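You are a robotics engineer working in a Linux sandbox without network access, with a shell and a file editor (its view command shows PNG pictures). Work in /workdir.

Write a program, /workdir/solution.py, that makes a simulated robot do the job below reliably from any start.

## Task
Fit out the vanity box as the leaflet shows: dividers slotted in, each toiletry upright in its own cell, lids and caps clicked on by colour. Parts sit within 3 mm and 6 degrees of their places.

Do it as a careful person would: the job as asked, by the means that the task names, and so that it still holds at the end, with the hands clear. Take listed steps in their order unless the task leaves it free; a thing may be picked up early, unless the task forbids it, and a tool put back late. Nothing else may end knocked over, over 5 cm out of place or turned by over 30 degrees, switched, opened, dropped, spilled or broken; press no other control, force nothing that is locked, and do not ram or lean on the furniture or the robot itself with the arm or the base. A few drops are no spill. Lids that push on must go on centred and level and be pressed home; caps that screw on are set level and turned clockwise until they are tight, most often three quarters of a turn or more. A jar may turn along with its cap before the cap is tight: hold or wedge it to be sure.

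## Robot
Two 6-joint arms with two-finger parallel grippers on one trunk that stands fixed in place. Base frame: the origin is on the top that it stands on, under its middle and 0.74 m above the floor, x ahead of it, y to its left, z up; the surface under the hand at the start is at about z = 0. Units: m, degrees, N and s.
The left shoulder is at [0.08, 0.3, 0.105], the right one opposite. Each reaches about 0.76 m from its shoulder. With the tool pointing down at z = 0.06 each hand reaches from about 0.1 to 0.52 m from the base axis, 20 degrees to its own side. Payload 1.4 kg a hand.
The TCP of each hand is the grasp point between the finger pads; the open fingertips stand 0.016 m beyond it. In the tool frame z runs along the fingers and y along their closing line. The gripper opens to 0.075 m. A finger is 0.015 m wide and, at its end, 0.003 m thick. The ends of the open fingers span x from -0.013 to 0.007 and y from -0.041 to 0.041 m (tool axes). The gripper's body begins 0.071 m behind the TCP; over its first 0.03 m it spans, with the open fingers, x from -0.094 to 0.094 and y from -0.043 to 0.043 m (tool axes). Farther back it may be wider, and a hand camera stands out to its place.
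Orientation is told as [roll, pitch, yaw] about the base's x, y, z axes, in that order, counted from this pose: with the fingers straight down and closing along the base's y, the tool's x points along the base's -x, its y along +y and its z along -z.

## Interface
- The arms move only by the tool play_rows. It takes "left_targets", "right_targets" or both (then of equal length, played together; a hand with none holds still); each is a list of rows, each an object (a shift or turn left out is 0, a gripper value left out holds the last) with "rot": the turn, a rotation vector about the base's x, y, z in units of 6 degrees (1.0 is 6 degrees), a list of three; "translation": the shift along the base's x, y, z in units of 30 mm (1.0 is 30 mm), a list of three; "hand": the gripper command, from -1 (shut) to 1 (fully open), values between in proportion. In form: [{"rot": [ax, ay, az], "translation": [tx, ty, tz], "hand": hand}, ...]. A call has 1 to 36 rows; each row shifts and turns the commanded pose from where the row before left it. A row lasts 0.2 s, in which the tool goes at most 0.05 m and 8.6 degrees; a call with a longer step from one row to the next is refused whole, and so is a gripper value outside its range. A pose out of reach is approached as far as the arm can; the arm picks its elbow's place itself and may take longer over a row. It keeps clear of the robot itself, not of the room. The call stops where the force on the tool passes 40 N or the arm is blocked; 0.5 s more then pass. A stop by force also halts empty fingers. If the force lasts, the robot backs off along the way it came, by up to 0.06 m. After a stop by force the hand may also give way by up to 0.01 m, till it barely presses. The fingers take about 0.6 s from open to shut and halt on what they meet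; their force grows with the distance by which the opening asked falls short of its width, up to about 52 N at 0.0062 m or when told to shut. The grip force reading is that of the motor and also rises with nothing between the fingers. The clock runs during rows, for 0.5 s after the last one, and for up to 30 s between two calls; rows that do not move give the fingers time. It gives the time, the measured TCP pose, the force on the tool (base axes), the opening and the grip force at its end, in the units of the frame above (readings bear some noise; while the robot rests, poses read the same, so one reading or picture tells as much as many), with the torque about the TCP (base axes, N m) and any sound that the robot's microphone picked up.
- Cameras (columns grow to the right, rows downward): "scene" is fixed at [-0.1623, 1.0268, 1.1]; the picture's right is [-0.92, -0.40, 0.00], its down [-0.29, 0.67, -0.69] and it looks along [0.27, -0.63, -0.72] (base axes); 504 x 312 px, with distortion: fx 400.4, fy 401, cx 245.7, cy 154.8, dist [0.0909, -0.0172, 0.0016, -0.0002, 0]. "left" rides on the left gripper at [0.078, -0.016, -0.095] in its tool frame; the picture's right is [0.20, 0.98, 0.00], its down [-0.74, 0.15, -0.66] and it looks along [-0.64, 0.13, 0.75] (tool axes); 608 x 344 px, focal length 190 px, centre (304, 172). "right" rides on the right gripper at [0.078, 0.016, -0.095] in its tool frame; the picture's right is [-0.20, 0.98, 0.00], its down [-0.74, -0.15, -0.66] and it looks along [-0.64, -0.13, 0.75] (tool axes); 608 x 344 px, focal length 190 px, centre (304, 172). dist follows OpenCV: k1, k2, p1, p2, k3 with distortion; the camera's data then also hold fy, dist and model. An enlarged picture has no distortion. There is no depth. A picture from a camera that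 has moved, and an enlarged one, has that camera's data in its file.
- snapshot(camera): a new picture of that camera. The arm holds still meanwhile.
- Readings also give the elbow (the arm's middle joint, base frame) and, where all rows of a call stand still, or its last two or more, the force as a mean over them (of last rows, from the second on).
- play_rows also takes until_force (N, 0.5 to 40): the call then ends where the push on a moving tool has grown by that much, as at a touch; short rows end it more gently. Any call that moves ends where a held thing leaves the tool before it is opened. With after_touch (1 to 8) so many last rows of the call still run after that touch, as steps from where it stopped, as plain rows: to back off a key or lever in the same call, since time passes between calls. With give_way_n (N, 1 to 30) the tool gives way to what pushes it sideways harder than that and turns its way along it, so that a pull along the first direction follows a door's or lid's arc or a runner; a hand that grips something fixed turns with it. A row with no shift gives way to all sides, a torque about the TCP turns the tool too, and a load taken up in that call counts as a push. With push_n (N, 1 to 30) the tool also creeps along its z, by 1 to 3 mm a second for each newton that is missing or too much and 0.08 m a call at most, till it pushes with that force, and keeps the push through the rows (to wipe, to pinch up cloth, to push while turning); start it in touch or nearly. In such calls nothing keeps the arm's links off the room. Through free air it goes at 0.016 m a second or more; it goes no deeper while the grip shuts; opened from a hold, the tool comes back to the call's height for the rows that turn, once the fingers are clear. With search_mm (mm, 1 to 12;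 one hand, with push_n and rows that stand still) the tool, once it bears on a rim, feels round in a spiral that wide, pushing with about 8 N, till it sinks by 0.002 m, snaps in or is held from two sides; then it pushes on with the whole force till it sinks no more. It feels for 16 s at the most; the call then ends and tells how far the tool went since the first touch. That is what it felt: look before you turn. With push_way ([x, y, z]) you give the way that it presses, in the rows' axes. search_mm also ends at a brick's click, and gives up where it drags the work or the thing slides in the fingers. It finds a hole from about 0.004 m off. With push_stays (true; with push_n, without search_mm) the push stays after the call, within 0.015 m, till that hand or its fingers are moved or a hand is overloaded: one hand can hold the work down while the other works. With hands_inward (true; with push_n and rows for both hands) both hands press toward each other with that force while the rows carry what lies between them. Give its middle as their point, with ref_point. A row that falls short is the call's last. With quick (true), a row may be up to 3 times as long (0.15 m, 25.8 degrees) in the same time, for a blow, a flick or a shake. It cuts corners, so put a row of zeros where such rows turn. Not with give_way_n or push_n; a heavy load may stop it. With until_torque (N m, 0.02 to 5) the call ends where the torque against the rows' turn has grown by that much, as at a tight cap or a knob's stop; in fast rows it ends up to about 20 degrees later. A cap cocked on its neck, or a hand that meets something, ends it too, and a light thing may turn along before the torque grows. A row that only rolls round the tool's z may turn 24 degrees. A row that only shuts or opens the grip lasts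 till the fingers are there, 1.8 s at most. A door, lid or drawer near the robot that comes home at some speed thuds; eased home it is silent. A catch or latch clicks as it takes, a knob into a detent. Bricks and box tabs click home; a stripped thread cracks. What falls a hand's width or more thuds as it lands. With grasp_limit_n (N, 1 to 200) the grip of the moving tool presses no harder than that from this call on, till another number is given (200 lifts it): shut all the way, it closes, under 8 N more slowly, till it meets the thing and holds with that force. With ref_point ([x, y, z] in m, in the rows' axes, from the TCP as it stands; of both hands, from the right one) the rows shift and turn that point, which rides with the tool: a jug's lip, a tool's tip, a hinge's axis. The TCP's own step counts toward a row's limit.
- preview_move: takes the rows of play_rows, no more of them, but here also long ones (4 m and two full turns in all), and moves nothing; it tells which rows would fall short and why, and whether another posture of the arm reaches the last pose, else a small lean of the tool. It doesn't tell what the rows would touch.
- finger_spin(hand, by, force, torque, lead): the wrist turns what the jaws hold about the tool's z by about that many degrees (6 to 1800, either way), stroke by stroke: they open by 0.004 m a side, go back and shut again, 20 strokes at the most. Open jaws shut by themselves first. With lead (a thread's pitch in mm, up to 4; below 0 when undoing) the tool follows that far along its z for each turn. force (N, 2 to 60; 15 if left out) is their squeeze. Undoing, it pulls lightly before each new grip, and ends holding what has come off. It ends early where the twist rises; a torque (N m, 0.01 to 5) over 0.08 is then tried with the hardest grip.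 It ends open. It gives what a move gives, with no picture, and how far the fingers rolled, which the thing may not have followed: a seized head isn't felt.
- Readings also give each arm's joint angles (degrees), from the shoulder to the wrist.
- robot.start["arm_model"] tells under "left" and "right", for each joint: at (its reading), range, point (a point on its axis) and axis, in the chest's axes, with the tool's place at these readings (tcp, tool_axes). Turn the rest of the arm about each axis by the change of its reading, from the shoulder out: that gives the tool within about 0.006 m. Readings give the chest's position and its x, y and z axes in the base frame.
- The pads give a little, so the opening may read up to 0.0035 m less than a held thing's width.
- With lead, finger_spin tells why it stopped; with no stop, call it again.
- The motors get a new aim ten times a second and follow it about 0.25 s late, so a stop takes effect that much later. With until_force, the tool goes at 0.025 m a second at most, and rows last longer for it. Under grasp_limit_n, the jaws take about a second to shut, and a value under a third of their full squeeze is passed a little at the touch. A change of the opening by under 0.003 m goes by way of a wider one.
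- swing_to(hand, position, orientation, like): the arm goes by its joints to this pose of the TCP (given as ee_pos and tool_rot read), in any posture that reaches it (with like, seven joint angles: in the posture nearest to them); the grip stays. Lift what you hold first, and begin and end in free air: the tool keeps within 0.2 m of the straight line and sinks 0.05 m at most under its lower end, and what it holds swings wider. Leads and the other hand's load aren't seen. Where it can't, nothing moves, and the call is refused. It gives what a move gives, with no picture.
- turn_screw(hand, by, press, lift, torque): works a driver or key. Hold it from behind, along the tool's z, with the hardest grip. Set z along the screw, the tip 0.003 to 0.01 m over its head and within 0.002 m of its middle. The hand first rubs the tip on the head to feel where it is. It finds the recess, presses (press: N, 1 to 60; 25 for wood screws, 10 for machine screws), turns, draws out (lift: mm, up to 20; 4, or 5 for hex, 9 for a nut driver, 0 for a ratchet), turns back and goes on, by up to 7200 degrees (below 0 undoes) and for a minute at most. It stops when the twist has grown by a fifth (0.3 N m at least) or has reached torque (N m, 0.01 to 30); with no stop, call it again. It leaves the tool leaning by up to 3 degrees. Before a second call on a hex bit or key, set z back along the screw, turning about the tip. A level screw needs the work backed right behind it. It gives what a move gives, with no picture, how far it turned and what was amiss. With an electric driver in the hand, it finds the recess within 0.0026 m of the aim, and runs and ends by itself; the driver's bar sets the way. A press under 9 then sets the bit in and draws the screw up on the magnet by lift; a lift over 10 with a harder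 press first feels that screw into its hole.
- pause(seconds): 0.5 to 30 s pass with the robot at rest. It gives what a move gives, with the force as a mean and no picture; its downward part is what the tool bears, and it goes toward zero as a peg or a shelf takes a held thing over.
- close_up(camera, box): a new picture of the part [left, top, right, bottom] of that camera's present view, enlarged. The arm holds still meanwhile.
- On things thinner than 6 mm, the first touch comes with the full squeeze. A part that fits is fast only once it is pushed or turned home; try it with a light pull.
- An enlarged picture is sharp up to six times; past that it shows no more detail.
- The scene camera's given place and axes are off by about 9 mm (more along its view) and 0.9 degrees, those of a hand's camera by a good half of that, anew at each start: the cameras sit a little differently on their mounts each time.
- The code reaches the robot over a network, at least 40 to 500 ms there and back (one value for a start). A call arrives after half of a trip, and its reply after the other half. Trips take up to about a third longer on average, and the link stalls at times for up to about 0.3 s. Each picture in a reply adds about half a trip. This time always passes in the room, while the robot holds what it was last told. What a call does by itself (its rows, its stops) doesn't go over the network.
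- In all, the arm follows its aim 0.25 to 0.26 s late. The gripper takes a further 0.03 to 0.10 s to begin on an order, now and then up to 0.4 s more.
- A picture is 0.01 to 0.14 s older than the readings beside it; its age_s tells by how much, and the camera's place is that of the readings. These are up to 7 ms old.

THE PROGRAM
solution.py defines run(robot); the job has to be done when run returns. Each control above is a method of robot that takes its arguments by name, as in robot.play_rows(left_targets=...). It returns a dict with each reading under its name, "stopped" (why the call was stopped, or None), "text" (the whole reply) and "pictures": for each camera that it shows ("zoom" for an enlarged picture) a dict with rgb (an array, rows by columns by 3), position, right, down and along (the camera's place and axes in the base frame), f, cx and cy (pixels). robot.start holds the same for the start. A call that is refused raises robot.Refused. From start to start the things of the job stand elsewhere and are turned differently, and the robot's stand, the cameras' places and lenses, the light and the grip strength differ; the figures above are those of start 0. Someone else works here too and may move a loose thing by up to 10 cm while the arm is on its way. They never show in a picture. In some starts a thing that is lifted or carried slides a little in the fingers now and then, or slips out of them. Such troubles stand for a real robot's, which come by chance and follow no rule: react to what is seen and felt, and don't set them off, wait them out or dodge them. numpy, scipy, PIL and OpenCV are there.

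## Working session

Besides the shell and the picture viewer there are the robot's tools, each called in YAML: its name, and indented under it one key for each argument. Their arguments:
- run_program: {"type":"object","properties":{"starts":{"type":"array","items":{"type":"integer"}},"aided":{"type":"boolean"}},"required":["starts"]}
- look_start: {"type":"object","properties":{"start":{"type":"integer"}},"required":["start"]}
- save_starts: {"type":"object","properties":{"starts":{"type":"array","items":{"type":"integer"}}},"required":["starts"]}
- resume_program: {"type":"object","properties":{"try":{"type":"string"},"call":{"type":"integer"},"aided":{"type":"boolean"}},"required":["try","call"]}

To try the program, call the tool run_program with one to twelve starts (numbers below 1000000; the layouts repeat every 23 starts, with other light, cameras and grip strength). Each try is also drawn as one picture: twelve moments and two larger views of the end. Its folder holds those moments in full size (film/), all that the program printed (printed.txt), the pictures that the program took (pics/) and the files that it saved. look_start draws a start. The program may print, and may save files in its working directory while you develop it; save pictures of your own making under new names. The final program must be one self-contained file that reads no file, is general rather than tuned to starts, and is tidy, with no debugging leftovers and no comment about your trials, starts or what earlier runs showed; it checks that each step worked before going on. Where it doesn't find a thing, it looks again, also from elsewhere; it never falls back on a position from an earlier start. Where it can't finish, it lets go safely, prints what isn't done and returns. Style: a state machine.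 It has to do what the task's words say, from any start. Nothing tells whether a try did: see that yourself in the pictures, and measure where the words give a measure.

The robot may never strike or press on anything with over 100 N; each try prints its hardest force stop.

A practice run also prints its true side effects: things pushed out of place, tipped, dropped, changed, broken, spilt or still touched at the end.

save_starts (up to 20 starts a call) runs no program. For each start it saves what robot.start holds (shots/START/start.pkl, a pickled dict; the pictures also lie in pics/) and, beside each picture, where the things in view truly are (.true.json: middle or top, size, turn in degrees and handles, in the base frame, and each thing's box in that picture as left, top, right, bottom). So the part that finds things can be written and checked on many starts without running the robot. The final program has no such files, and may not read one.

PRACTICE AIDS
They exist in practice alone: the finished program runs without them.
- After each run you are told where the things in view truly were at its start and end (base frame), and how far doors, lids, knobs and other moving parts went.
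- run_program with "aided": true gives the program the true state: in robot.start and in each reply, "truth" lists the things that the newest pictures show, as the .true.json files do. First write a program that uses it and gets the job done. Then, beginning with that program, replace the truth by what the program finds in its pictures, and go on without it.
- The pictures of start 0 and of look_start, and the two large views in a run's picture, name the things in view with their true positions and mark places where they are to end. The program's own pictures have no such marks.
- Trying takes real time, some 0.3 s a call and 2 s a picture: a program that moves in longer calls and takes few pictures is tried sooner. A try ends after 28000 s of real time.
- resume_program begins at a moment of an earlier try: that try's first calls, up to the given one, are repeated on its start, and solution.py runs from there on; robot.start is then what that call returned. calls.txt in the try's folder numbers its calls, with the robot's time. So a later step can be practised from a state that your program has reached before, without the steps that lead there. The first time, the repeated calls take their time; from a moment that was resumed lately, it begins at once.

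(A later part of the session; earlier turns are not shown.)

```bash
cd /workdir; cat src/n_job.py
```

```text
# ---------------------------------------------------------------- the job, as a state machine

ATTEMPTS, TROUBLES = 10, 30
DEPTH = (RIM - FLOOR) * MM


class Job:
    """Each state is a method that does one step, checks it, and returns the next state."""

    def __init__(self, robot):
        self.rng, self.refusal = np.random.default_rng(0), robot.Refused
        self.room = Room(self.rng)
        self.rig = Rig(Link(robot), self.room, self.rng)
        self.arms, self.calibration = self.rig.arms, Calibration(self.rig.arms, self.room)
        self.shots, self.surveys, self.troubles, self.interrupted, self.reviewed = [], 0, 0, None, False
        self.part, self.seen, self.leg, self.witness, self.snaps, self.retries = None, None, None, None, 0, 0

    def run(self, state):
        while state:
            try:
                checkpoint(self, state)  # dev
                state = state()
            except (Trouble, self.refusal) as trouble:
                print(f"{state.__name__}, {self.part.name if self.part else 'the table'}: {trouble}")
                say("TROUBLE", trouble)  # dev
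                self.troubles += 1
                self.room.box_lost |= isinstance(trouble, BoxLost)
                self.interrupted = self.interrupted if state in (self.recover, self.seek_box) else state
                state = self.recover if self.troubles < TROUBLES + 8 else self.give_up

    # -- getting to know the arms and the table

    def wake(self):
        for arm in self.arms:
            arm.swing_up()
            self.rig.park(arm)
        return self.calibrate

    def calibrate(self):
        """Each arm looks at the box from several postures, which tells its errors."""
        box = self.room.box
        middle = np.array([(0.33 + x, 0.03 + y, 0) for x in (-0.12, 0.12) for y in (-0.25, 0, 0.25)])
        rim = np.array([(x, y, RIM * MM) for x in (-0.1, 0, 0.1) for y in (-0.09, 0, 0.09)])
        for arm in self.arms:
            shots, been = [], []
            while len(self.calibration.sightings[arm]) < 6:
                if len(shots) == 14:
                    raise Trouble("the box does not show")
                points = middle if box.T is None else apply(box.T, rim)
                shots.append(self.rig.face(points, arm, distance=0.27 if shots else 0.38, unlike=been).look())
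                been.append(arm.posture)
                arm.white = table_colour(shots)
                shots[-1].balance(arm.white)
                self.calibration.add_fingers(shots[-1])
                self.calibration.add_box(shots[-1])
            self.shots += shots
            self.rig.park(arm)
        self.room.bound(self.room.back, min(self.room.right, box.T[1, 3] - 0.52))
        return self.survey

    def table_cells(self):
        y = self.room.box.T[1, 3]
        return np.array([(x, y + aside, 0.02) for x in np.arange(0, 0.7, 0.035) for aside in np.arange(-0.6, 0.62, 0.035)
                         if x < 0.5 or abs(aside) > 0.18])

    def survey(self):
        """Looks over the table, again and from elsewhere for as long as something is missing."""
        room, cells = self.room, self.table_cells()
        need = np.ones(len(cells)) if not self.surveys else self.rng.uniform(0.5, 1, len(cells))
        self.surveys += 1
        for arm in self.arms:
            self.rig.park(self.rig.other(arm))
            for shot in self.rig.scan(arm, cells, need, 4 if self.surveys > 1 else 6):
                self.calibration.add_box(shot)
                self.shots = self.shots[-47:] + [shot]
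        for shot in self.shots:
            shot.place()
            shot.balance(shot.arm.white)
        if room.leaflet.T is None:
            room.top = table_top((-0.2, -1.1), (1.0, 1.1))
            room.find_walls(self.shots)
            room.find_leaflet(self.shots)
        if any(board.T is None for board in room.boards):
            room.find_boards(self.shots)
        if any(thing.T is None for thing in [room.leaflet] + room.boards):
            return self.survey if self.surveys < 8 else self.give_up
        room.find_dividers(self.shots)
        for part in sorted(room.parts, key=lambda part: (part.kind == "cover", part.paint == "white", -part.reach)):
            if part.T is None:
                room.find_part(part, self.shots, *room.table)
        say("survey", [p.name for p in room.parts if p.T is None])  # dev
        if any(part.T is None for part in room.parts) and self.surveys < 3:
            return self.survey
        room.unsure = False
        return self.orient

    def orient(self):
        """Tells the box's front from its back."""
        for k in range(4):
            if self.room.find_front(self.shots):
                self.shots = []
                return self.choose
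            T = self.room.box.T @ flat_pose(0, 0, k * np.pi)
            wall = apply(T, np.array([(x, -96, z) for x in (-60, 0, 60) for z in (12, 40)]) * MM)
            if T[0, 1] > -0.5:
                self.shots.append(self.rig.face(wall, elevation=40, facing=[-T[:3, 1]]).look(wall))
        raise Trouble("the box's front does not show")

    # -- one part after the other

    def choose(self):
        """The first part in the leaflet's order that is not in its place."""
        self.part, self.leg, self.witness, self.snaps, self.retries = None, None, None, self.rig.link.snaps, 0
        self.room.unsure = False
        for part in self.room.parts:
            if not part.placed and self.worth_trying(part) and (not part.host or part.host.placed):
                self.part, self.reviewed = part, False
                part.attempts += 1
                return self.seek if part.T is None or part.lost else self.approach
        return self.finish if self.reviewed else self.review

    def worth_trying(self, part):
        return part.attempts < ATTEMPTS and self.troubles < TROUBLES

    @property
    def snapped(self):
        return self.part.host and self.rig.link.snaps > self.snaps

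    def approach(self):
        """Plans a carry, goes over the part and looks whether it lies as the plan takes it to."""
        part, room, as_planned = self.part, self.room, False
        for _ in range(4):
            if not part.top_known and not room.stands_upright(part):
                return self.read_print
            if as_planned:
                return self.grasp
            leg = self.leg = plan_leg(part, room, self.arms)
            if not leg:
                return self.seek
            hand = leg.start @ leg.grip
            say(part.name, leg.arm.side, "final" * leg.final, np.round(leg.note, 1), "lean", round(np.arctan2(leg.grip[0, 2] + leg.grip[1, 2], -leg.grip[2, 2]) / DEG), (leg.grip[:3, 3] / MM).round())  # dev
            self.rig.hover(leg.arm, hand, max(0.045, part.corners[:, 2].max() - hand[2, 3] + 0.035), WIDEST)
            if not self.sight(leg.arm, leg.start):
                part.shunned.append((leg.arm, hand))
                return self.seek
            say("off plan", (twist_to(leg.start, self.seen) * U6).round(1))  # dev
            shift, turn = norm(part.centre - part.at(leg.start).centre), norm(twist_to(leg.start, part.T)[3:])
            as_planned = shift < 8 * MM and turn < 6 * DEG
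        if not as_planned:
            raise Trouble("its pose is unclear")
        return self.grasp

    def sight(self, arm, like):
        """Finds the part from where an arm's camera is; tells whether it shows."""
        T = self.room.recognise(self.part, arm.look(around(self.part, 15 * MM)))
        if T is not None:
            self.part.T = self.seen = nearest_turn(self.part, T, like)
            self.room.ground(self.part)
        return T is not None

    def read_print(self):
        """Looks at the printed sides of a carton or tub that is not standing, to tell its top from its foot."""
        part, been = self.part, []
        while not part.top_known and len(been) < 4:
            sides = unit([side + 0.4 * EZ for side in (part.T[:3, 1], -part.T[:3, 1]) if side[2] > -0.5])
            arm = self.rig.face(part.corners, distance=0.17, facing=sides, unlike=been)
            been.append(arm.posture)
            if not self.sight(arm, part.T):
                return self.seek
        part.top_known, part.attempts = True, part.attempts - 0.5
        return self.choose

    def grasp(self):
        """Brings the fingers round the part, shuts them and lifts it."""
        part, leg, arm = self.part, self.leg, self.leg.arm
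        hand = self.seen @ leg.grip
        opening = self.rig.opening_for(arm, part.T @ leg.grip, leg.width, part, part.host)
        arm.open_to(opening)
        if opening - leg.width < 11 * MM:
            entry = part.at(self.seen).corners[:, 2].max() - hand[2, 3] + 0.02
            self.rig.descend(arm, hand, entry)
            arm.settle(shifted(hand, entry * way_out(hand)), TIPS, 1.2 * MM, 3)
        if self.rig.descend(arm, hand, 3 * MM) > 6 * MM:
            raise Trouble("the fingers do not get round it")
        arm.settle(hand, TIPS, (0.7 if part.kind == "cover" else 1.0 if part.kind == "divider" else 1.5) * MM, 4)
        say("grasp miss", (twist_to(hand, arm.hand) * U6).round(1), "opening", round(opening / MM))  # dev
        if norm((arm.hand - hand)[:3, 3]) > 5 * MM:
            raise Trouble("the fingers do not get round it")
        arm.open_to(0, grasp_limit_n=25 if part.kind == "carton" else 200)
        say("width", round((arm.width - leg.width) / MM, 1))  # dev
        if not -4.5 * MM < arm.width - leg.width < 3 * MM or arm.width < MM:
            raise Trouble("the grip is amiss")
        arm.held, arm.hold = part, centred(inv(leg.grip), inv(arm.hand) @ self.seen)
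        return self.carry if self.lift(self.rig.withdraw) else self.release

    def lift(self, go_up):
        """Takes the held part up; tells whether it comes free. A divider that takes the box along is pushed home instead."""
        part, arm, room = self.part, self.leg.arm, self.room
        start, before = arm.hand, room.box.at(room.box.T)
        slotted = part.kind == "divider" and room.in_box(part.centre) and part.corners[:, 2].min() < RIM * MM
        go_up(arm, room.lift_for(part, part.T))
        if not slotted:
            return True
        with suppress(BoxLost):
            self.rig.watch_box(arm)
            say("box moved", norm(room.box.corners - before.corners).max().round(4))  # dev
            if norm(room.box.corners - before.corners).max() < 8 * MM:
                return True
        room.move_box(before.T, part)
        self.rig.descend(arm, start, 0, False)
        arm.press(self.target(), PAD * EZ, 12)
        say("wedged")  # dev
        return False

    def carry(self):
        """Takes the part over the end of its leg."""
        part, leg, arm = self.part, self.leg, self.leg.arm
        self.rig.hover(arm, leg.end @ inv(arm.hold), self.room.lift_for(part, leg.end) + 3 * MM, arm.width)
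        self.witness = None
        if not leg.final:
            return self.set_down
        return {"divider": self.slot_in, "cover": self.put_on}.get(part.kind, self.stand_in)

    def set_down(self):
        """Leaves the part on the table, to be taken anew."""
        part, arm = self.part, self.leg.arm
        self.rig.watch_held(arm, [arm.look(around(part, 8 * MM))], 6)
        hand = self.leg.end @ inv(arm.hold)
        self.rig.descend(arm, hand, 8 * MM)
        for depth in np.arange(-4, 13, 3) * MM:
            if self.rig.descend(arm, hand, -depth, False) > 3 * MM:
                break
        say("set down", round(depth / MM), (twist_to(hand, arm.hand) * U6).round(1))  # dev
        self.let_go()
        self.room.ground(part)
        part.attempts -= 0.5
        return self.choose

    def let_go(self):
        part, arm = self.part, self.leg.arm
        arm.relax()
        arm.held = None
        arm.open_to(self.rig.opening_for(arm, arm.hand, self.leg.width, part, part.host))
        self.rig.withdraw(arm, max(0.04, part.corners[:, 2].max() - arm.hand[2, 3] + 0.03))

    def target(self):
        """The hand's pose with the held part in its place."""
        return nearest_turn(self.part, self.room.goal(self.part), self.part.T) @ inv(self.leg.arm.hold)

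    def measure(self, error, points=None, beside=None):
        """Finds, with both cameras, how the held part stands to the box, if it has shifted by up to so many mm."""
        part, arm = self.part, self.leg.arm
        own = self.rig.watch_box(arm)
        shots = [own if points is None else arm.look(points)] + self.rig.testimony(self.witness, points)
        self.rig.watch_held(arm, shots, error, beside)
        if hand_gap(arm, self.target()[None], arm.width + PLAY, self.room.obstacles(part, part.host))[0] < 0:
            raise Trouble("as it is held, there is no room for the fingers")

    def line_up(self, above, points, tolerance, tries=6):
        """Brings the held part so far above its place, with some of its points true to a tolerance."""
        arm, hand = self.leg.arm, self.target()
        if arm.hand[2, 3] > hand[2, 3] + above + 6 * MM:
            self.rig.descend(arm, hand, above + MM)
        arm.settle(shifted(hand, above * EZ), apply(arm.hold, points), tolerance, tries)
        say("line up", round(above / MM), (twist_to(shifted(hand, above * EZ) @ arm.hold, self.part.T) * U6).round(1))  # dev

    def stand_in(self):
        """Lowers a bottle, tin, tub, carton or pot into its cell."""
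        part, arm, rig = self.part, self.leg.arm, self.rig
        foot = 0.02 * np.array([EX, -EX]) * (not part.round)
        axis = np.vstack([foot, 0.6 * part.size * EZ])
        points = np.vstack([part.corners, part.at(self.room.goal(part)).corners + 0.02 * EZ])
        self.witness = rig.call_witness(arm, points, [arm.hand[:3, 1], -arm.hand[:3, 1]], 45)
        self.measure(6, around(part, 10 * MM))
        self.line_up(DEPTH + 3 * MM, axis, 1.2 * MM)
        for above in (DEPTH - 12 * MM, 4 * MM):
            if rig.descend(arm, self.target(), above) > 5 * MM:
                raise Trouble("it does not go into its cell")
        rig.watch_box(arm)
        self.line_up(0.7 * MM, axis, 0.65 * MM, 9)
        return self.release

    def slot_in(self):
        """Lowers a divider level into its slots, while the other hand's camera watches both its ends."""
        part, arm, rig = self.part, self.leg.arm, self.rig
        ends = np.array([EX, -EX]) * part.size[0] / 2
        points = np.vstack([part.corners, part.at(self.room.goal(part)).corners + DEPTH * EZ])
        self.witness = rig.call_witness(arm, points, [part.T[:3, 1], -part.T[:3, 1]], 40)
        for error, above in ((6, 5 * MM), (1.5, 1.5 * MM)):
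            self.measure(error)
            self.line_up(DEPTH + above, ends, 0.7 * MM)
        self.line_up(DEPTH - 2.5 * MM, ends, 0.8 * MM, 4)
        hand = self.target()
        for above in (DEPTH - 12 * MM, 12 * MM, -2 * MM):
            rig.descend(arm, hand, above, above > 0)
            if above < 0:
                arm.press(hand, PAD * EZ, 6)
            rig.watch_held(arm, rig.testimony(self.witness) or [rig.watch_box(arm)], 3)
            heights = apply(part.T, ends)[:, 2] - self.room.goal(part)[2, 3]
            say("lowered", round(above / MM), (heights / MM).round(1), (twist_to(hand, arm.hand) * U6).round(1))  # dev
            if heights.max() > max(above, 0) + 6 * MM:
                raise Trouble("it sticks in its slots")
        return self.release

    def put_on(self):
        """Sets a cap or lid centred and level over its neck and presses it until it snaps."""
        part, host, arm, rig = self.part, self.part.host, self.leg.arm, self.rig
        rim, neck = 0.02 * COMPASS, host.size[2] - part.home[2, 3]
        points = np.vstack([around(part, 6 * MM), host.corners[host.shape.corners[:, 2] > 0.6 * host.size[2]]])
        self.witness = rig.call_witness(arm, points, [arm.hand[:3, 1], -arm.hand[:3, 1]], 35)
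        self.measure(5, points, {host: STANDING})
        for _ in range(3):
            self.line_up(neck + 5 * MM, rim, 0.7 * MM)
            self.measure(1.5, points, {host: STANDING})
            say("host", (twist_to(nearest_turn(host, self.room.goal(host), host.T), host.T) * U6).round(1))  # dev
            self.line_up(neck + 1.5 * MM, rim, 0.55 * MM, 8)
            self.line_up(neck - 2.5 * MM, rim, 0.8 * MM, 3)
            hand = self.target()
            short = rig.descend(arm, hand, 0, False)
            say("seated", round(short / MM, 1), (twist_to(hand, arm.hand) * U6).round(1))  # dev
            if self.snapped or short < 0.55 * neck:
                self.press(hand, arm.hold[:3, 3], (5, 9, 13, 17))
                return self.release
        raise Trouble("it does not go over its neck")

    def press(self, hand, point, forces):
        """Bears down harder and harder until the cover snaps."""
        for force in forces:
            if not self.snapped:
                self.leg.arm.press(hand, point, force)
                say("press", force, (twist_to(hand, self.leg.arm.hand) * U6).round(1), self.rig.link.reading[self.leg.arm.side + "_ft_force"], self.snapped)  # dev

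    def push_home(self):
        """Presses with the shut fingers on a cover that sits on its neck but has not snapped."""
        part, arm = self.part, self.leg.arm
        arm.open_to(0)
        tip = FINGERTIP[apply(arm.hand, FINGERTIP)[:, 2].argmin()]
        hand = shifted(arm.hand, apply(part.T, part.size[2] * EZ) - apply(arm.hand, tip))
        arm.settle(shifted(hand, 5 * MM * EZ), np.array([tip, 0 * tip]), MM)
        self.press(hand, tip, (3, 10, 17, 24))
        self.rig.withdraw(arm, 0.04)
        return self.check if self.snapped else self.choose

    def release(self):
        self.let_go()
        return self.check

    def check(self):
        """Looks whether the part is in its place. A cover that has snapped on is one with its host from here on."""
        if self.snapped:
            self.part.placed, self.part = True, self.part.host
            self.part.wear_cover()
            grips_of.cache_clear()
        part, arm, room = self.part, self.leg.arm, self.room
        part.placed = False
        self.rig.spread(arm)
        self.rig.watch_box(arm)
        points = around(part, 6 * MM)
        shown = room.inspect(part, [arm.look(points)] + self.rig.testimony(self.witness, points))
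        say("check", shown and room.is_home(part, 2 * MM), (twist_to(nearest_turn(part, room.goal(part), part.T), part.T) * U6).round(1), true_error(self, part))  # dev
        if part.host:
            return self.push_home if shown and room.is_home(part, 4 * MM) else self.choose
        part.placed = shown and room.is_home(part, part.leeway) or self.second_look(part, part.leeway)
        if part.placed and part.kind == "divider":
            part.T = nearest_turn(part, room.goal(part), part.T)
        return self.choose

    def second_look(self, part, leeway, shots=()):
        """Whether close views from both hands, with the fingers out of the way, show a part in its place."""
        closer = self.rig.views(around(part.at(self.room.goal(part)), 8 * MM), 0.18, 1)
        shown = self.room.inspect(part, [*closer, *shots])
        say("second look", part.name, shown, (twist_to(nearest_turn(part, self.room.goal(part), part.T), part.T) * U6).round(1), true_error(self, part))  # dev
        return shown and self.room.is_home(part, leeway)

    def review(self):
        """Looks at the toiletries once more, as any of them may have been jostled since its check."""
        room = self.room
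        toiletries = [part for part in room.parts if part.placed and part.kind in ("round", "carton")]
        shots = self.rig.views(np.vstack([thing.corners for thing in [room.box] + toiletries]), 0.24, 2) if toiletries else []
        for part in toiletries:
            if not (room.inspect(part, shots) and room.is_home(part, 2 * MM)):
                part.placed = self.second_look(part, max(2.4 * MM, part.leeway), shots)
            say("review", part.name, part.placed, (twist_to(nearest_turn(part, room.goal(part), part.T), part.T) * U6).round(1), true_error(self, part))  # dev
        self.reviewed = True
        return self.choose

    def seek(self):
        """Looks for a part that is not where it was thought to be: close by at first, then all over the table."""
        part, room = self.part, self.room
        last = None if part.T is None else part.centre[:2]
        if last is not None and not part.lost:
            part.missed_at.append(part.centre)
        part.T, part.lost, room.unsure, shots, been = None, False, True, [], []
        cells = self.table_cells()
        need = np.ones(len(cells))
        for radius in (0.14, 0.22, None, None)[2 * (last is None):]:
            if radius:
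                points = np.r_[last, 0.02] + radius * np.array([(x, y, 0) for x in (-0.7, 0, 0.7) for y in (-0.7, 0, 0.7)])
                for _ in range(3):
                    shots.append(self.rig.face(points, distance=0.18 + radius, elevation=60, unlike=been).look())
                    been.append(shots[-1].arm.posture)
                area = np.maximum(last - radius, room.table[0]), np.minimum(last + radius, room.table[1])
            else:
                for arm in self.arms:
                    self.rig.park(self.rig.other(arm))
                    shots += self.rig.scan(arm, cells, need, 5)
                area = room.table
            room.find_part(part, shots, *area, RIM)
            if part.T is not None:
                break
        if part.T is None:
            part.attempts += 2
        return self.choose

    def seek_box(self):
        """Finds the box anew, with the camera of a free hand."""
        room, been = self.room, []
        rim = np.array([(x, y, RIM * MM) for x in (-0.17, 0, 0.17) for y in (-0.17, 0, 0.17)])
        for _ in range(4):
            for arm in self.arms:
                if not arm.held:
                    shot = self.rig.face(apply(room.box.T, rim), arm, distance=0.36, unlike=been).look()
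                    been.append(arm.posture)
                    if room.find_box(shot, *(each.held for each in self.arms)):
                        return self.resume
        raise Trouble("the box does not show")

    def recover(self):
        """After any trouble: backs off with what is still held, or else with open fingers."""
        for arm in self.arms:
            arm.relax()
        if self.leg:
            part, leg, arm = self.part, self.leg, self.leg.arm
            if arm.held and self.snapped:
                return self.release
            part.shunned.append((arm, (leg.end if arm.held else leg.start) @ leg.grip))
            if arm.held:
                arm.open_to(0)
                if arm.width < max(MM, leg.width - 6 * MM):
                    arm.held, part.lost = None, True
            if arm.held and not self.lift(self.rig.back_off):
                return self.release
            if not arm.held and arm.hand[2, 3] < 0.13:
                if arm.width < leg.width + PLAY:
                    arm.open_to(leg.width + 2 * PLAY)
                self.rig.back_off(arm, 0.05)
        for arm in self.arms:
            self.rig.back_off(arm, 0)
        return self.seek_box if self.room.box_lost else self.resume

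    def resume(self):
        """Picks the job up again after a trouble."""
        self.retries += 1
        if not self.part:
            return self.interrupted
        if self.leg and self.leg.arm.held:
            return self.replan
        if self.snapped or self.interrupted in (self.release, self.check) and self.retries < 5:
            return self.check
        return self.choose

    def replan(self):
        """Goes on with the part as it is held: to its place twice more, then by way of a new grip, or else back."""
        part = self.part
        part.attempts += 1
        leg = plan_leg(part, self.room, self.arms, self.worth_trying(part) and (self.retries < 3 or part.kind == "divider"))
        if leg:
            self.leg = leg
        elif part.kind == "divider" and self.worth_trying(part):
            return self.square_up
        else:
            self.leg.end, self.leg.final = self.seen, False
        return self.carry

    def square_up(self):
        """Rests the low end of a divider that has turned in the fingers on the box's rim; in a light grip it turns back."""
        part, leg, arm = self.part, self.leg, self.leg.arm
        swing = twist_to(arm.hold, inv(leg.grip))[4]
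        hold = turned(arm.hold, swing * EY, PAD * EZ)
        hand = nearest_turn(part, self.room.goal(part), leg.end) @ pose(14 * MM * EY + DEPTH * EZ) @ inv(hold)
        along = (hand @ arm.hold)[:3, 0]
        hand = shifted(hand, -np.sign(along[2]) * (3 * MM + 0.03 * abs(swing)) * unit(along * [1, 1, 0]))
        self.rig.hover(arm, hand, 0.85 * abs(swing) * part.size[0] + 8 * MM, arm.width)
        arm.open_to(0, grasp_limit_n=10)
        self.rig.descend(arm, hand, -MM)
        arm.open_to(0, grasp_limit_n=200)
        arm.hold = hold
        self.rig.withdraw(arm, 0.015)
        return self.carry

    def finish(self):
        for arm in self.arms:
            self.rig.park(arm)
        return self.report

    def give_up(self):
        """Lowers whatever is held until it meets something, and lets it go."""
        for arm in self.arms:
            with suppress(Trouble, self.refusal):
                if arm.held:
                    self.rig.descend(arm, arm.hand, 4 * MM - arm.held.corners[:, 2].min(), False)
            with suppress(Trouble, self.refusal):
                arm.held = None
                arm.relax()
                arm.open_to(WIDEST)
                self.rig.withdraw(arm, 0.08)
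        return self.report

    def report(self):
        missing = [part.name for part in self.room.parts if not part.placed]
        print("Not done: " + ", ".join(missing) if missing else "The vanity box is fitted out.")


def centred(planned, found):
    """How a part sits in the fingers once they have squared it: as planned across the pads, as found along them."""
    twist = twist_to(planned, found)
    pad = apply(inv(planned), PAD * EZ)
    T = turned(planned, twist[4] * EY, PAD * EZ)
    return shifted(T, (apply(found, pad) - PAD * EZ) * [1, 0, 1])


def run(robot):
    job = Job(robot)
    job.run(job.wake)
```

```bash
cd /workdir; cat src/k_room.py
```

```text
# ---------------------------------------------------------------- what is known to be where

def table_top(low, high):
    return Thing("table", Blocks([cuboid(*np.c_[low, high] / MM, (-20, -2), "table")]), np.eye(4))


def nearest_turn(part, T, like):
    """The pose T, turned about the part's own axis in a way that changes nothing, to come closest to another pose."""
    R = T[:3, :3].T @ like[:3, :3]
    angle = np.arctan2(R[1, 0] - R[0, 1], R[0, 0] + R[1, 1])
    return T @ flat_pose(0, 0, angle if part.round else np.pi * np.round(angle / np.pi))


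LOOSE, FLAT = firmness(8, 10), firmness((8, 8, 1.5), (0.4, 0.4, 10))
STANDING, REGISTERED = firmness((3, 3, 0.4), (0.4, 0.4, 3)), firmness(0.35, 0.05)


class Room:
    """The things on the table as last seen, and the walls behind it and to its right."""

    def __init__(self, rng):
        self.rng = rng
        self.box = Thing("vanity box", box_shape(), paint="felt")
        self.leaflet = Thing("leaflet", leaflet_shape(), paint="paper")
        self.boards = [Thing("board", board_shape(rails), paint="board") for rails in (True, False)]
        self.parts = leaflet_parts()
        self.stands = [post(0, 0, 54, 48), post(0, 0, 36, 110), post(0, 0, 24, 700).at(pose(0.1 * EZ, spin(1, -25 * DEG)))]
        for s in SIDES.values():
            self.stands += [post(0.06, 0.3 * s, 42, 100), slab("stand", (22, 98), (300 * s - 102, 300 * s + 102), (0, 12))]
        self.any_leaflet = slab("leaflet", (470, 900), (-900, 900), (0, 900))
        self.any_part, self.unsure = slab("part", (-100, 800), (-900, 900), (-900, 120)), True
        self.box_lost = False
        self.bound(0.66, -0.40)
        self.top = table_top((-0.2, -1.1), (1.0, 1.1))

    def things(self, *without):
        """All that is found on the table."""
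        found = [thing for thing in [self.box, self.leaflet] + self.boards + self.parts if thing.T is not None]
        return self.stands + [thing for thing in found if thing not in without]

    def obstacles(self, *without):
        """The things, the walls, and the spaces in which something not yet found may stand."""
        unknown = [self.any_leaflet] * (self.leaflet.T is None) + [self.any_part] * self.unsure
        return self.things(*without) + self.walls + unknown

    def lift_for(self, part, T):
        """How far a part has to go straight up from a pose to be clear of the box or of its host."""
        if part.kind == "cover":
            return 18 * MM
        return (RIM - FLOOR + (12 if part.kind == "divider" else 6)) * MM if self.in_box(T[:3, 3]) else 15 * MM

    def over(self, thing, point):
        return (np.abs(apply(inv(thing.T), point)[:2]) < thing.shape.bounds[1][:2]).all()

    def in_box(self, point):
        return self.over(self.box, point)

    def move_box(self, T, *without):
        """Puts the box, and what is in it, at a new pose."""
        move = T @ inv(self.box.T)
        for part in self.parts:
            if part.T is not None and part not in without and self.in_box(part.centre):
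                part.T = move @ part.T
        self.box.T = T

    def ground(self, part):
        """Lowers or lifts a part outside the box onto the table or board that it must be resting on."""
        foot = part.corners[part.corners[:, 2].argmin()]
        edge = min(np.max(np.abs(apply(inv(board.T), foot)[:2]) - board.shape.bounds[1][:2]) for board in self.boards)
        levels = np.array([0.0] * int(edge > -8 * MM) + [BOARD_TOP * MM] * int(edge < 8 * MM))
        step = levels[np.abs(levels - foot[2]).argmin()] - foot[2]
        if step > -12 * MM and not self.in_box(part.centre):
            part.T = shifted(part.T, step * EZ)

    def goal(self, part):
        return (part.host or self.box).T @ part.home

    def bound(self, back, right):
        """Sets where the walls begin."""
        self.back, self.right = back, right
        self.top = table_top(*self.table)
        self.walls = [slab("wall", (back / MM + 5, 1500), (-1500, 1500), (0, 1200)),
                      slab("wall", (-900, 1500), (-1500, right / MM - 5), (0, 1200)),
                      slab("next table", (-200, 900), (right / MM + 1210, 1800), (0, 120))]

    @property
    def table(self):
        """Two opposite corners of the table."""
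        return np.array([-0.04, self.right]), np.array([self.back, self.right + 1.2])

    def evidence(self, shots, *without):
        return [Evidence(shot, self.things(*without) + [self.top]) for shot in shots]

    def best_of(self, evidence, thing, place, count):
        """The views that show most of a place."""
        middle = np.r_[place[:2], 0.4 * thing.shape.bounds[1][2] + 0.01]
        points = middle + 0.5 * thing.reach * np.vstack([COMPASS, 0 * EZ])
        merit = np.array([each.votes(points, thing.cues)[1].mean() * each.view.f / norm(middle - each.view.eye)
                          for each in evidence])
        return [evidence[k] for k in np.argsort(-merit)[:count] if merit[k] > 0]

    def refine(self, thing, shots, firm, stages=((0, 5), (0, 3), (0, 2))):
        """Fits a thing's edges in several views."""
        free = {thing: firm, **{shot: firmness(1, 0.25) for shot in shots[1:]}}
        cameras = [shot.T for shot in shots]
        fit = Fit(shots, self.things(thing) + [thing], free, (), stages)
        for shot, T in zip(shots, cameras):
            shot.T = T
        return fit

    def has_room(self, thing, *without):
        """Whether a thing's middle is over the table and not within another thing."""
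        low, high = self.table
        others = [other.distance(thing.centre[None])[0] for other in self.things(*self.boards, *without)]
        over_table = (low < thing.centre[:2]).all() and (thing.centre[:2] < high).all()
        return over_table and min(others) > 0.3 * np.ptp(thing.shape.bounds, axis=0).min()

    def candidates(self, evidence, thing, places, ground=(0.0, 0.0), turn=np.pi):
        """Poses near the places, each with its merit, best first."""
        found = []
        for place in places:
            best = self.best_of(evidence, thing, place, 8)
            for rest in thing.rests if best else ():
                merit, T = search(best, thing, place, rest, self.rng, ground, turn)
                if self.has_room(thing.at(T), thing):
                    found.append((merit - 0.03 * (rest != UPRIGHT), T, best))
        return sorted(found, key=lambda each: -each[0])

    def find_box(self, shot, *without):
        """Seeks the box, with what is in it, round where it was; tells whether it shows."""
        within = [part for part in self.parts if part.T is not None and part not in without and self.in_box(part.centre)]
        marks = [self.box] + [part for part in within if part.kind == "divider" and part.placed]
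        camera, found = shot.T, [(0.45, None)]
        steps = np.arange(-0.1, 0.101, 0.008)
        moves = [flat_pose(x, y, yaw * DEG) for x, y, yaw in itertools.product(steps, steps, range(-30, 31, 6))]
        poses = self.box.T @ np.array(moves)
        evidence = self.evidence([shot], self.box, *within)
        merit = np.concatenate([weigh(evidence, self.box, batch) for batch in np.array_split(poses, 20)])
        for T in [self.box.T, *poses[np.argsort(-merit)[:24:3]]]:
            shot.T = self.box.T @ inv(T) @ camera
            fit = Fit([shot], marks + within[len(marks) - 1:], {shot: firmness(15, 3)}, marks, ((1, 7), (1, 4), (0, 5), (0, 2.5)))
            found.append((fit.share[self.box] * (fit.length[self.box] > 200), camera @ inv(shot.T) @ self.box.T))
        shot.T, T = camera, max(found, key=lambda each: each[0])[1]
        if T is not None:
            self.move_box(flat_pose(*T[:2, 3], heading(T[:, 0])), *without)
            self.box_lost = False
        return T is not None

    def find_front(self, shots):
        """Turns the box so that the wall with the yellow plate is its front; tells whether the views leave no doubt."""
        wall = np.array([(x, -95.5, z) for x in range(-48, 49, 3) for z in (20, 23, 27, 30)]) * MM
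        plate, beside = np.abs(wall[:, 0]) < 26 * MM, np.abs(wall[:, 0]) > 35 * MM
        poses, weights = [self.box.T @ flat_pose(0, 0, yaw) for yaw in (0, np.pi)], np.zeros(2)
        for shot, (k, T) in itertools.product(shots, enumerate(poses)):
            points = apply(T, wall)
            to, uv = points - shot.eye, shot.project(points)
            seen = shot.inside(uv) & (cast(shot.hiders + self.things(), shot.eye, unit(to))[1] > norm(to) - 3 * MM)
            if min(seen[plate].mean(), seen[beside].mean()) > 0.3:
                yellow = sample(shot.soft, uv[:, None])[:, 0] / shot.white @ [0, 1, -0.7] + 0.02
                contrast = np.median(yellow[plate & seen]) / max(np.median(yellow[beside & seen]), 0.02)
                size = np.clip(np.mean(unit(to) @ T[:3, 1] * shot.f / norm(to)) / 200, 0, 1) ** 2
                weights[k] += size * np.clip((contrast - 1.45) / 0.4, -1, 1)
        self.box.T = poses[weights.argmax()]
        self.box.note = weights  # dev
        return np.ptp(weights) > 1.2

    def find_walls(self, shots):
        """The walls begin where a dark skirting runs along the table."""
        xs, ys = np.arange(0, 0.9, 0.005), self.box.T[1, 3] - np.arange(-0.55, 0.85, 0.005)
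        votes, seen = tally(self.evidence(shots), ["skirting"], xs, ys, [0.0])[..., 0]
        beside = np.abs(np.abs(ys - self.box.T[1, 3]) - 0.42) < 0.1
        back = np.flatnonzero((votes[:, beside].sum(1) > 0.35 * seen[:, beside].sum(1) + 5) & (xs > 0.55))
        right = np.flatnonzero((votes[20:120].sum(0) > 0.4 * seen[20:120].sum(0) + 5) & (ys < min(-0.37, self.box.T[1, 3] - 0.5)))
        self.bound(xs[back[0]] if len(back) else self.back, ys[right[0]] if len(right) else self.right)

    def fit_fixture(self, thing, evidence, poses, least):
        """Gives a thing that stands flat the one of the poses at which its edges fit best, if they fit well enough."""
        found = [(least, None)]
        for thing.T in poses:
            shots = [each.view for each in self.best_of(evidence, thing, thing.centre, 6)]
            fit = self.refine(thing, shots, firmness((25, 25, 0.1), (0.01, 0.01, 5)), ((2, 6), (2, 4), (1, 4), (0, 4), (0, 2.5)))
            found.append((fit.share[thing], thing.T))
        thing.T = max(found, key=lambda each: each[0])[1]

    def find_leaflet(self, shots):
        """Its foot is a line with paper right behind it and none before it."""
        evidence = self.evidence(shots, self.leaflet)
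        xs, ys = np.arange(0.36, self.back, 0.005), self.box.T[1, 3] + np.arange(-0.5, 0.5, 0.005)
        votes, seen = tally(evidence, ["paper"], xs, ys, [7 * MM])[..., 0]
        pattern = np.full((11, 95), -1.0)
        pattern[5:, 5:-5] = 1
        score = cv2.filter2D(votes / (seen + 1), -1, pattern, borderType=cv2.BORDER_CONSTANT)
        i, j = np.unravel_index(score.argmax(), score.shape)
        self.fit_fixture(self.leaflet, evidence, [flat_pose(xs[i], ys[j] + aside) for aside in (0, -0.03, 0.03)], 0.6)

    def find_boards(self, shots):
        """The rack is to the left of the box, the plain board to its right."""
        evidence, (low, high), y = self.evidence(shots, *self.boards), self.table, self.box.T[1, 3]
        for board, area in zip(self.boards, (((low[0], y), high), (low, (high[0], y)))):
            places = likely_places(evidence, board, *area, 1)
            self.fit_fixture(board, evidence, [T for _, T, _ in self.candidates(evidence, board, places * 2, turn=0.05)], 0.4)

    def find_dividers(self, shots):
        """The dividers begin in the slots of the rack."""
        evidence, rack = self.evidence(shots), self.boards[0]
        for part, x in zip(self.parts, RACK_SLOTS):
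            part.T = rack.T @ flat_pose(x * MM, 0, np.pi / 2, BOARD_TOP * MM)
        for part in self.parts[:len(RACK_SLOTS)]:
            views = [each.view for each in self.best_of(evidence, part, part.centre, 6)]
            self.refine(part, views, firmness((2, 2, 1), (0.03, 0.5, 0.5), part.T), ((0, 3), (0, 2)))

    def find_part(self, part, shots, low, high, level=BOARD_TOP):
        """Seeks a part within an area, up to some level in mm, by its paints; its edges decide among the best poses."""
        evidence = self.evidence(shots, part)
        tried = [(0.6, None)]
        for place in likely_places(evidence, part, low, high, 4):
            found = self.candidates(evidence, part, [place], (0.0, level * MM))
            for merit, part.T, best in found[:3]:
                if merit > max(found[0][0] - 0.25, tried[0][0] - 0.9):
                    fit = self.refine(part, [each.view for each in best[:5]], firmness((6, 6, 4), 15))
                    edges = fit.share[part] * min(1, fit.length[part] / (20000 * part.reach)) ** 0.5
                    misses = sum(norm(part.centre - point) < 0.03 for point in part.missed_at)
                    tried.append((weigh(best, part, part.T[None])[0] + edges - 0.15 * misses, part.T))
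                    tried.sort(key=lambda each: -each[0])
        say("found", part.name, np.round([each[0] for each in tried[:5]], 2))  # dev
        part.T = tried[0][1]
        if part.T is not None:
            self.ground(part)
            part.top_known = part.lettering is None

    def laid_flat(self, part, T):
        """The pose nearest to T at which a part rests flat on what is under its middle."""
        up, centre = T[2, :3], apply(T, part.middle)
        if part.round:
            face = np.sign(up[2]) * EZ if abs(up[2]) > 0.7 else unit(up * [1, 1, 0])
        else:
            face = np.sign(up) * (np.abs(up) == np.abs(up).max())
        on_board = any(self.over(board, centre) for board in self.boards)
        level = FLOOR if self.in_box(centre) else BOARD_TOP * on_board
        return grounded(part, centre[None], (rot(turn_between(T[:3, :3] @ face, EZ)) @ T[:3, :3])[None], [level * MM])[0]

    def recognise(self, part, shot):
        """The pose at which a close view shows a part near where it was last seen, or None.

        A flat rest is preferred. The colour of a glossy cover is trusted less than that of other parts.
        """
        def trial(T, error, firm, bonus=0.0):
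            thing = part.at(T)
            fit = Fit([shot], self.things(part) + [thing], {thing: firm}, (), stages_for(shot, thing, error))
            return fit.share[thing] + bonus, fit.length[thing], weigh(evidence, part, thing.T[None])[0], thing.T

        evidence, foot = self.evidence([shot], part), part.corners[:, 2].min()
        if part.kind == "divider" and self.stands_upright(part):
            tried = [trial(part.T, 8, firmness((4, 4, 2), (0.03, 0.7, 1.5), part.T))]
        else:
            found = self.candidates(evidence, part, [part.centre[:2]], (foot - 8 * MM, foot + 5 * MM))
            tried = [trial(part.T, 8, LOOSE)] + [trial(T, 3, LOOSE) for merit, T, _ in found if merit > found[0][0] - 0.25]
            tried += [trial(self.laid_flat(part, T), 6, FLAT, 0.05) for T in [part.T] + [each[3] for each in tried[1:]]]
        longest, trust = max(length for _, length, _, _ in tried) + 1, 0.4 if part.kind == "cover" else 1.0
        share, _, merit, T = max(tried, key=lambda each: (each[0] - 0.3) * each[1] / longest + 0.5 * trust * each[2])
        say("recognise", [f"{s:.2f}/{n:.0f}/{m:.2f}/t{angle_between(T[:3, 2], EZ) / DEG:.0f}" for s, n, m, T in tried])  # dev
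        if share < 0.38 or share + trust * merit < 0.4:
            return None
        return T if part.lettering is None else self.right_way_up(part, T, shot)

    def right_way_up(self, part, T, shot):
        """T or its reverse, whichever puts the part's lettering where the view shows print; else the one it had before."""
        poses, inks = [T, part.reversed(T)], []
        points = np.array([apply(each, part.lettering) for each in poses])
        to, uv = points - shot.eye, shot.project(points)
        depth = cast(shot.hiders + self.things(part) + [part.at(T)], shot.eye, unit(to).reshape(-1, 3))[1].reshape(to.shape[:3])
        legible = norm(np.diff(uv, axis=2)).min(2, keepdims=True) > 0.6
        shown = (shot.inside(uv, 2) & (depth > norm(to) - 1.5 * MM) & legible).all(2)
        for columns, seen in zip(uv, shown):
            if seen.sum() >= 5:
                colour = np.log(sample(shot.soft, columns[seen]) + 10)
                inks.append(np.abs(np.diff(colour, 2, axis=1)).mean())
        say("ink", np.round(inks, 4), shown.sum(1))  # dev
        if len(inks) == 2 and max(inks) > max(3 * min(inks), 0.04):
            part.top_known = True
            return poses[np.argmax(inks)]
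        along = T[:3, 2] @ part.T[:3, 2]
        part.top_known &= abs(along) > 0.7
        return poses[int(along < 0 and (part.top_known or not part.round))]

    def stands_upright(self, part):
        return part.T[2, 2] > np.cos(12 * DEG)

    def register(self, shot, *without):
        """Fits a camera's pose to the box and the dividers in it; tells whether that worked."""
        camera, marks = shot.T, [self.box] + [part for part in self.parts if part.kind == "divider" and part.placed]
        fit = Fit([shot], self.things(*without), {shot: firmness(8, 1.5)}, marks, stages_for(shot, self.box, 8))
        length = sum(fit.length.values())
        share = sum(fit.share[mark] * fit.length[mark] for mark in marks) / (length + 1)
        say("register", f"{share:.2f}/{length:.0f}", (twist_to(camera, shot.T) * U6).round(1))  # dev
        if share < 0.38 or length < 200:
            shot.T = camera
            return False
        return True

    def inspect(self, part, shots):
        """Finds a part near its place in the box; tells whether it shows there."""
        before, part.T = part.T, nearest_turn(part, self.goal(part), part.T)
        if part.kind == "divider":
            free = {part: firmness((0.7, 0.7, 4), (0.1, 2, 0.3), part.T)}
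        elif part.kind == "cover":
            free = {part: firmness((2, 2, 3), 3), part.host: STANDING}
        else:
            free = {part: STANDING}
        fit = Fit(shots, self.things(), {**free, **dict.fromkeys(shots, REGISTERED)}, (), stages_for(shots[0], part, 4))
        say("inspect", [f"{fit.share[p]:.2f}/{fit.length[p]:.0f}" for p in fit.share])  # dev
        if fit.share[part] < 0.35:
            part.T = before
        return part.T is not before

    def is_home(self, part, shift, turn=4.5 * DEG):
        goal = nearest_turn(part, self.goal(part), part.T)
        ends = np.array([-EX, EX]) * part.size[0] / 2 if part.kind == "divider" else np.zeros((1, 3))
        off = (apply(part.T, ends) - apply(goal, ends)) * (1 if part.kind in ("divider", "cover") else [1, 1, 0])
        return norm(off).max() < shift and norm(twist_to(goal, part.T)[3:]) < turn
```

```bash
cd /workdir; ls runs/046_start123/pics | grep png | tr '\n' ' ' | cut -c1-6000; echo; awk '{print $4}' runs/046_start123/calls.txt | sort | uniq -c; cat runs/046_start123/pics/$(ls runs/046_start123/pics | grep json | tail -1); cat dev/hooks.py dev/recorder.py dev/xa.py
```

```text
000_left.png 000_right.png 000_scene.png 011_left.png 015_left.png 019_left.png 024_left.png 028_left.png 031_left.png 038_right.png 042_right.png 046_right.png 050_right.png 053_right.png 058_right.png 066_left.png 069_left.png 073_left.png 076_left.png 080_left.png 083_left.png 090_right.png 094_right.png 097_right.png 1001_left.png 1006_right.png 100_right.png 1011_left.png 1015_left.png 1018_left.png 1023_zoom.png 1029_left.png 1032_left.png 1036_left.png 1039_left.png 1043_left.png 1046_left.png 104_right.png 1051_zoom.png 1054_right.png 1059_left.png 1064_left.png 1067_left.png 1070_left.png 1073_left.png 1076_left.png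 1079_left.png 1082_left.png 1085_left.png 1088_left.png 108_right.png 1094_right.png 1097_right.png 1101_right.png 1104_right.png 1108_right.png 1113_left.png 1116_left.png 1119_left.png 1122_left.png 1126_left.png 1131_right.png 1135_right.png 1138_right.png 1141_right.png 1144_right.png 114_zoom.png 1150_left.png 1155_right.png 1160_left.png 1163_left.png 1166_left.png 1169_left.png 1172_left.png 1175_left.png 1178_left.png 1181_left.png 1184_left.png 1189_right.png 1194_right.png 1197_right.png 1200_right.png 1203_right.png 1208_left.png 1212_left.png 1215_left.png 1218_left.png 1221_left.png 1226_right.png 1229_right.png 1232_right.png 1235_right.png 1239_right.png 1242_zoom.png 1257_zoom.png 1258_zoom.png 1259_zoom.png 1260_zoom.png 1264_zoom.png 1265_zoom.png 1266_zoom.png 1267_zoom.png 1282_zoom.png 1283_zoom.png 1284_zoom.png 1285_zoom.png 1292_zoom.png 1293_zoom.png 1296_zoom.png 1297_zoom.png 129_zoom.png 1303_zoom.png 1304_zoom.png 1307_zoom.png 1308_zoom.png 130_zoom.png 140_zoom.png 141_zoom.png 151_zoom.png 154_zoom.png 159_zoom.png 165_zoom.png 166_zoom.png 167_zoom.png 168_zoom.png 174_zoom.png 189_zoom.png 190_zoom.png 199_zoom.png 200_zoom.png 207_zoom.png 210_zoom.png 214_zoom.png 220_zoom.png 221_zoom.png 222_zoom.png 223_zoom.png 229_zoom.png 243_zoom.png 244_zoom.png 253_zoom.png 254_zoom.png 268_zoom.png 271_zoom.png 275_zoom.png 281_zoom.png 282_zoom.png 283_zoom.png 284_zoom.png 290_zoom.png 303_zoom.png 304_zoom.png 308_zoom.png 309_zoom.png 314_zoom.png 317_zoom.png 320_zoom.png 327_zoom.png 328_zoom.png 329_zoom.png 330_zoom.png 336_zoom.png 345_zoom.png 357_zoom.png 371_zoom.png 372_zoom.png 373_zoom.png 374_zoom.png 381_zoom.png 388_zoom.png 389_zoom.png 390_zoom.png 391_zoom.png 397_zoom.png 399_zoom.png 415_zoom.png 416_zoom.png 417_zoom.png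 418_zoom.png 425_zoom.png 431_zoom.png 432_zoom.png 433_zoom.png 434_zoom.png 440_zoom.png 452_zoom.png 453_zoom.png 454_zoom.png 455_zoom.png 462_zoom.png 472_zoom.png 473_zoom.png 474_zoom.png 475_zoom.png 481_zoom.png 496_zoom.png 497_zoom.png 498_zoom.png 499_zoom.png 503_zoom.png 504_zoom.png 505_zoom.png 506_zoom.png 521_zoom.png 522_zoom.png 523_zoom.png 524_zoom.png 531_zoom.png 546_right.png 547_zoom.png 548_zoom.png 549_zoom.png 557_right.png 558_zoom.png 559_zoom.png 560_zoom.png 579_right.png 580_zoom.png 581_zoom.png 582_zoom.png 587_zoom.png 600_zoom.png 601_zoom.png 602_zoom.png 603_zoom.png 609_zoom.png 616_zoom.png 617_zoom.png 618_zoom.png 619_zoom.png 626_zoom.png 627_zoom.png 633_zoom.png 634_zoom.png 640_zoom.png 652_zoom.png 653_zoom.png 654_zoom.png 655_zoom.png 661_right.png 668_right.png 669_zoom.png 671_zoom.png 672_zoom.png 677_zoom.png 689_zoom.png 690_zoom.png 691_zoom.png 692_zoom.png 700_zoom.png 706_zoom.png 707_zoom.png 708_zoom.png 709_zoom.png 715_zoom.png 728_zoom.png 729_zoom.png 730_zoom.png 731_zoom.png 739_zoom.png 754_zoom.png 755_zoom.png 756_zoom.png 757_zoom.png 764_zoom.png 765_zoom.png 771_zoom.png 772_zoom.png 777_zoom.png 790_zoom.png 791_zoom.png 792_zoom.png 793_zoom.png 802_zoom.png 809_zoom.png 810_zoom.png 811_zoom.png 812_zoom.png 817_zoom.png 829_zoom.png 830_zoom.png 831_zoom.png 832_zoom.png 839_zoom.png 846_zoom.png 847_zoom.png 848_zoom.png 849_zoom.png 854_zoom.png 868_zoom.png 869_zoom.png 870_zoom.png 871_zoom.png 879_zoom.png 885_zoom.png 886_zoom.png 887_zoom.png 888_zoom.png 893_zoom.png 906_zoom.png 907_zoom.png 908_zoom.png 909_zoom.png 917_right.png 918_zoom.png 919_zoom.png 920_zoom.png 933_zoom.png 934_zoom.png 935_zoom.png 936_zoom.png 942_zoom.png 945_right.png 950_left.png 954_left.png 960_zoom.png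 963_right.png 968_left.png 972_left.png 975_left.png 979_left.png 983_left.png 986_left.png 991_left.png 994_left.png 997_left.png 

    217 close_up
    606 play_rows
    316 preview_move
    106 snapshot
      2 swing_to
{"position": [0.2547, -0.0411, 0.3103], "right": [0.3968, -0.6782, 0.6185], "down": [-0.7874, 0.0946, 0.6091], "along": [-0.4716, -0.7288, -0.4965], "f": 189.9, "cx": 304.0, "cy": 172.0, "age_s": 0.041}

# ---- development hooks
U6 = np.r_[[1e3] * 3, [1 / DEG] * 3]
LINES = []
def say(*a):
    t = REC.log[-1][2]['t'] if 'REC' in globals() and REC.log and not isinstance(REC.log[-1][2], str) and 't' in REC.log[-1][2] else 0
    with np.printoptions(suppress=True, linewidth=200): LINES.append(f"[{len(REC.log) + OFFSET0 if 'REC' in globals() else 0}] " + ' '.join(map(str, a)))
OFFSET0 = 0
def true_error(job, part):
    tr = job.rig.link.reading.get('truth')
    if not tr: return ''
    tr = tr['things'] if isinstance(tr, dict) else tr
    box = [t for t in tr if t['name'] == 'vanity box']; mine = [t for t in tr if t['name'] == part.name]
    if box: job.true_box = flat_pose(*box[0]['centre'][:2], box[0]['yaw'] * DEG)
    if not mine or not hasattr(job, 'true_box'): return 'no truth'
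    want = apply((part.host.home @ part.home) if part.host else part.home, part.middle)
    e = min((apply(inv(job.true_box), np.array(t['centre'])) - want for t in mine), key=norm)
    return f'TRUE {(e / MM).round(1)}'
STATES = {}
def checkpoint(job, state):
    import pickle
    room = job.room; things = [room.box, room.leaflet] + room.boards + room.parts
    leg = job.leg and {**job.leg.__dict__, 'arm': job.arms.index(job.leg.arm)}
    STATES[len(REC.log) + OFFSET0] = pickle.dumps(dict(state=state.__name__, T=[x.T for x in things], back=room.back, right=room.right, unsure=room.unsure,
        parts=[(p.placed, p.attempts, p.top_known, p.lost) for p in room.parts], witness=job.witness and job.arms.index(job.witness), snaps=(job.rig.link.snaps, job.snaps), part=job.part and room.parts.index(job.part), leg=leg, seen=getattr(job, 'seen', None),
        arms=[dict(errors=a.errors, white=a.white, given_mount=a.given_mount, focal=a.focal, centre=a.centre, size=a.size, drift=a.drift, hold=a.hold, held=a.held and room.parts.index(a.held)) for a in job.arms],
        aims=job.rig.link.aims, reading={k: v for k, v in job.rig.link.reading.items() if k not in ('pictures', 'truth')}))
    say('==', state.__name__, f"t={job.rig.link.reading['t']:.0f}")
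    open('say.txt', 'w').write('\n'.join(LINES))
def restore(robot, S):
    class Proxy:
        Refused = robot.Refused
        start = {**S['reading'], 'pictures': {s: dict(position=[0, 0, 0], right=EX, down=EY, along=EZ, f=1, cx=1, cy=1, rgb=np.zeros((2, 2, 3))) for s in SIDES}}
        def __getattr__(s, n): return getattr(robot, n)
    job = Job(Proxy()); room = job.room; room.bound(S['back'], S['right']); room.unsure = S['unsure']
    for x, T in zip([room.box, room.leaflet] + room.boards + room.parts, S['T']): x.T = T
    for p, x in zip(room.parts, S['parts']): p.placed, p.attempts, p.top_known, p.lost = (*x, p.top_known, False)[:4]
    for p in room.parts:
        if p.host and p.placed: p.host.wear_cover()
    job.witness = None if S.get('witness') is None else job.arms[S['witness']]; job.rig.link.snaps, job.snaps = S.get('snaps', (0, 0))
    for a, d in zip(job.arms, S['arms']): a.__dict__.update(d); a.held = None if d['held'] is None else room.parts[d['held']]
    job.rig.link.aims = S['aims']; job.part = None if S['part'] is None else room.parts[S['part']]; job.seen = S['seen']
    if S['leg']: job.leg = Leg.__new__(Leg); job.leg.__dict__.update(S['leg']); job.leg.arm = job.arms[S['leg']['arm']]
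    return job, getattr(job, S['state'])

def resumed(robot, folder, call):
    global OFFSET0
    import pickle
    OFFSET0 = call
    return restore(robot, pickle.loads(pickle.load(open(f'/workdir/runs/{folder}/log.pkl', 'rb'))['states'][call]))


# ---- development only
import pickle, time, traceback, resource
class Recorder:
    def __init__(s, robot):
        s.robot, s.start, s.Refused, s.log = robot, robot.start, robot.Refused, []
        s.pics = open('pics.bin', 'wb')
    def small(s, r):
        if isinstance(r, str): return r
        out = {}
        for n, p in (r.get('pictures') or {}).items():
            data = cv2.imencode('.png', np.ascontiguousarray(p['rgb']), [cv2.IMWRITE_PNG_COMPRESSION, 1])[1].tobytes()
            out[n] = {**p, 'rgb': (s.pics.tell(), len(data))}; s.pics.write(data)
        return {**r, 'pictures': out}
    def __getattr__(s, name):
        def call(**k):
            t = time.time()
            try:
                r = getattr(s.robot, name)(**k)
            except s.Refused as e:
                s.log.append((name, k, str(e), 0)); print('REFUSED', name, e); raise
            s.log.append((name, k, s.small(r), time.time() - t))
            if r['stopped']: print(f'   [{len(s.log)}] stopped:', r['stopped'][:110])
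            if 'hand out of reach' in r['text']: say('SHORT', r['text'].split('as the arm can:')[1][:110].split('\n')[0])
            return r
        return call
    def dump(s, **more):
        pickle.dump(dict(start=s.small(s.start), log=s.log, **more), open('log.pkl', 'wb')); s.pics.close()
_run = run
def run(robot):
    global REC, NOTES
    REC = Recorder(robot); NOTES = []; t = time.time(); c = time.process_time()
    try:
        _run(REC)
    except Exception:
        print(traceback.format_exc()[-900:])
    finally:
        print(f'calls {len(REC.log)} pics {sum(n in ("snapshot", "close_up") for n, *_ in REC.log)} real {time.time() - t:.0f} cpu {time.process_time() - c:.0f} MB {resource.getrusage(0).ru_maxrss // 1000}')
        REC.dump(notes=NOTES, states=STATES, offset=OFFSET0); open('say.txt', 'w').write('\n'.join(LINES))
ATTEMPTS, TROUBLES = 8, 12
```

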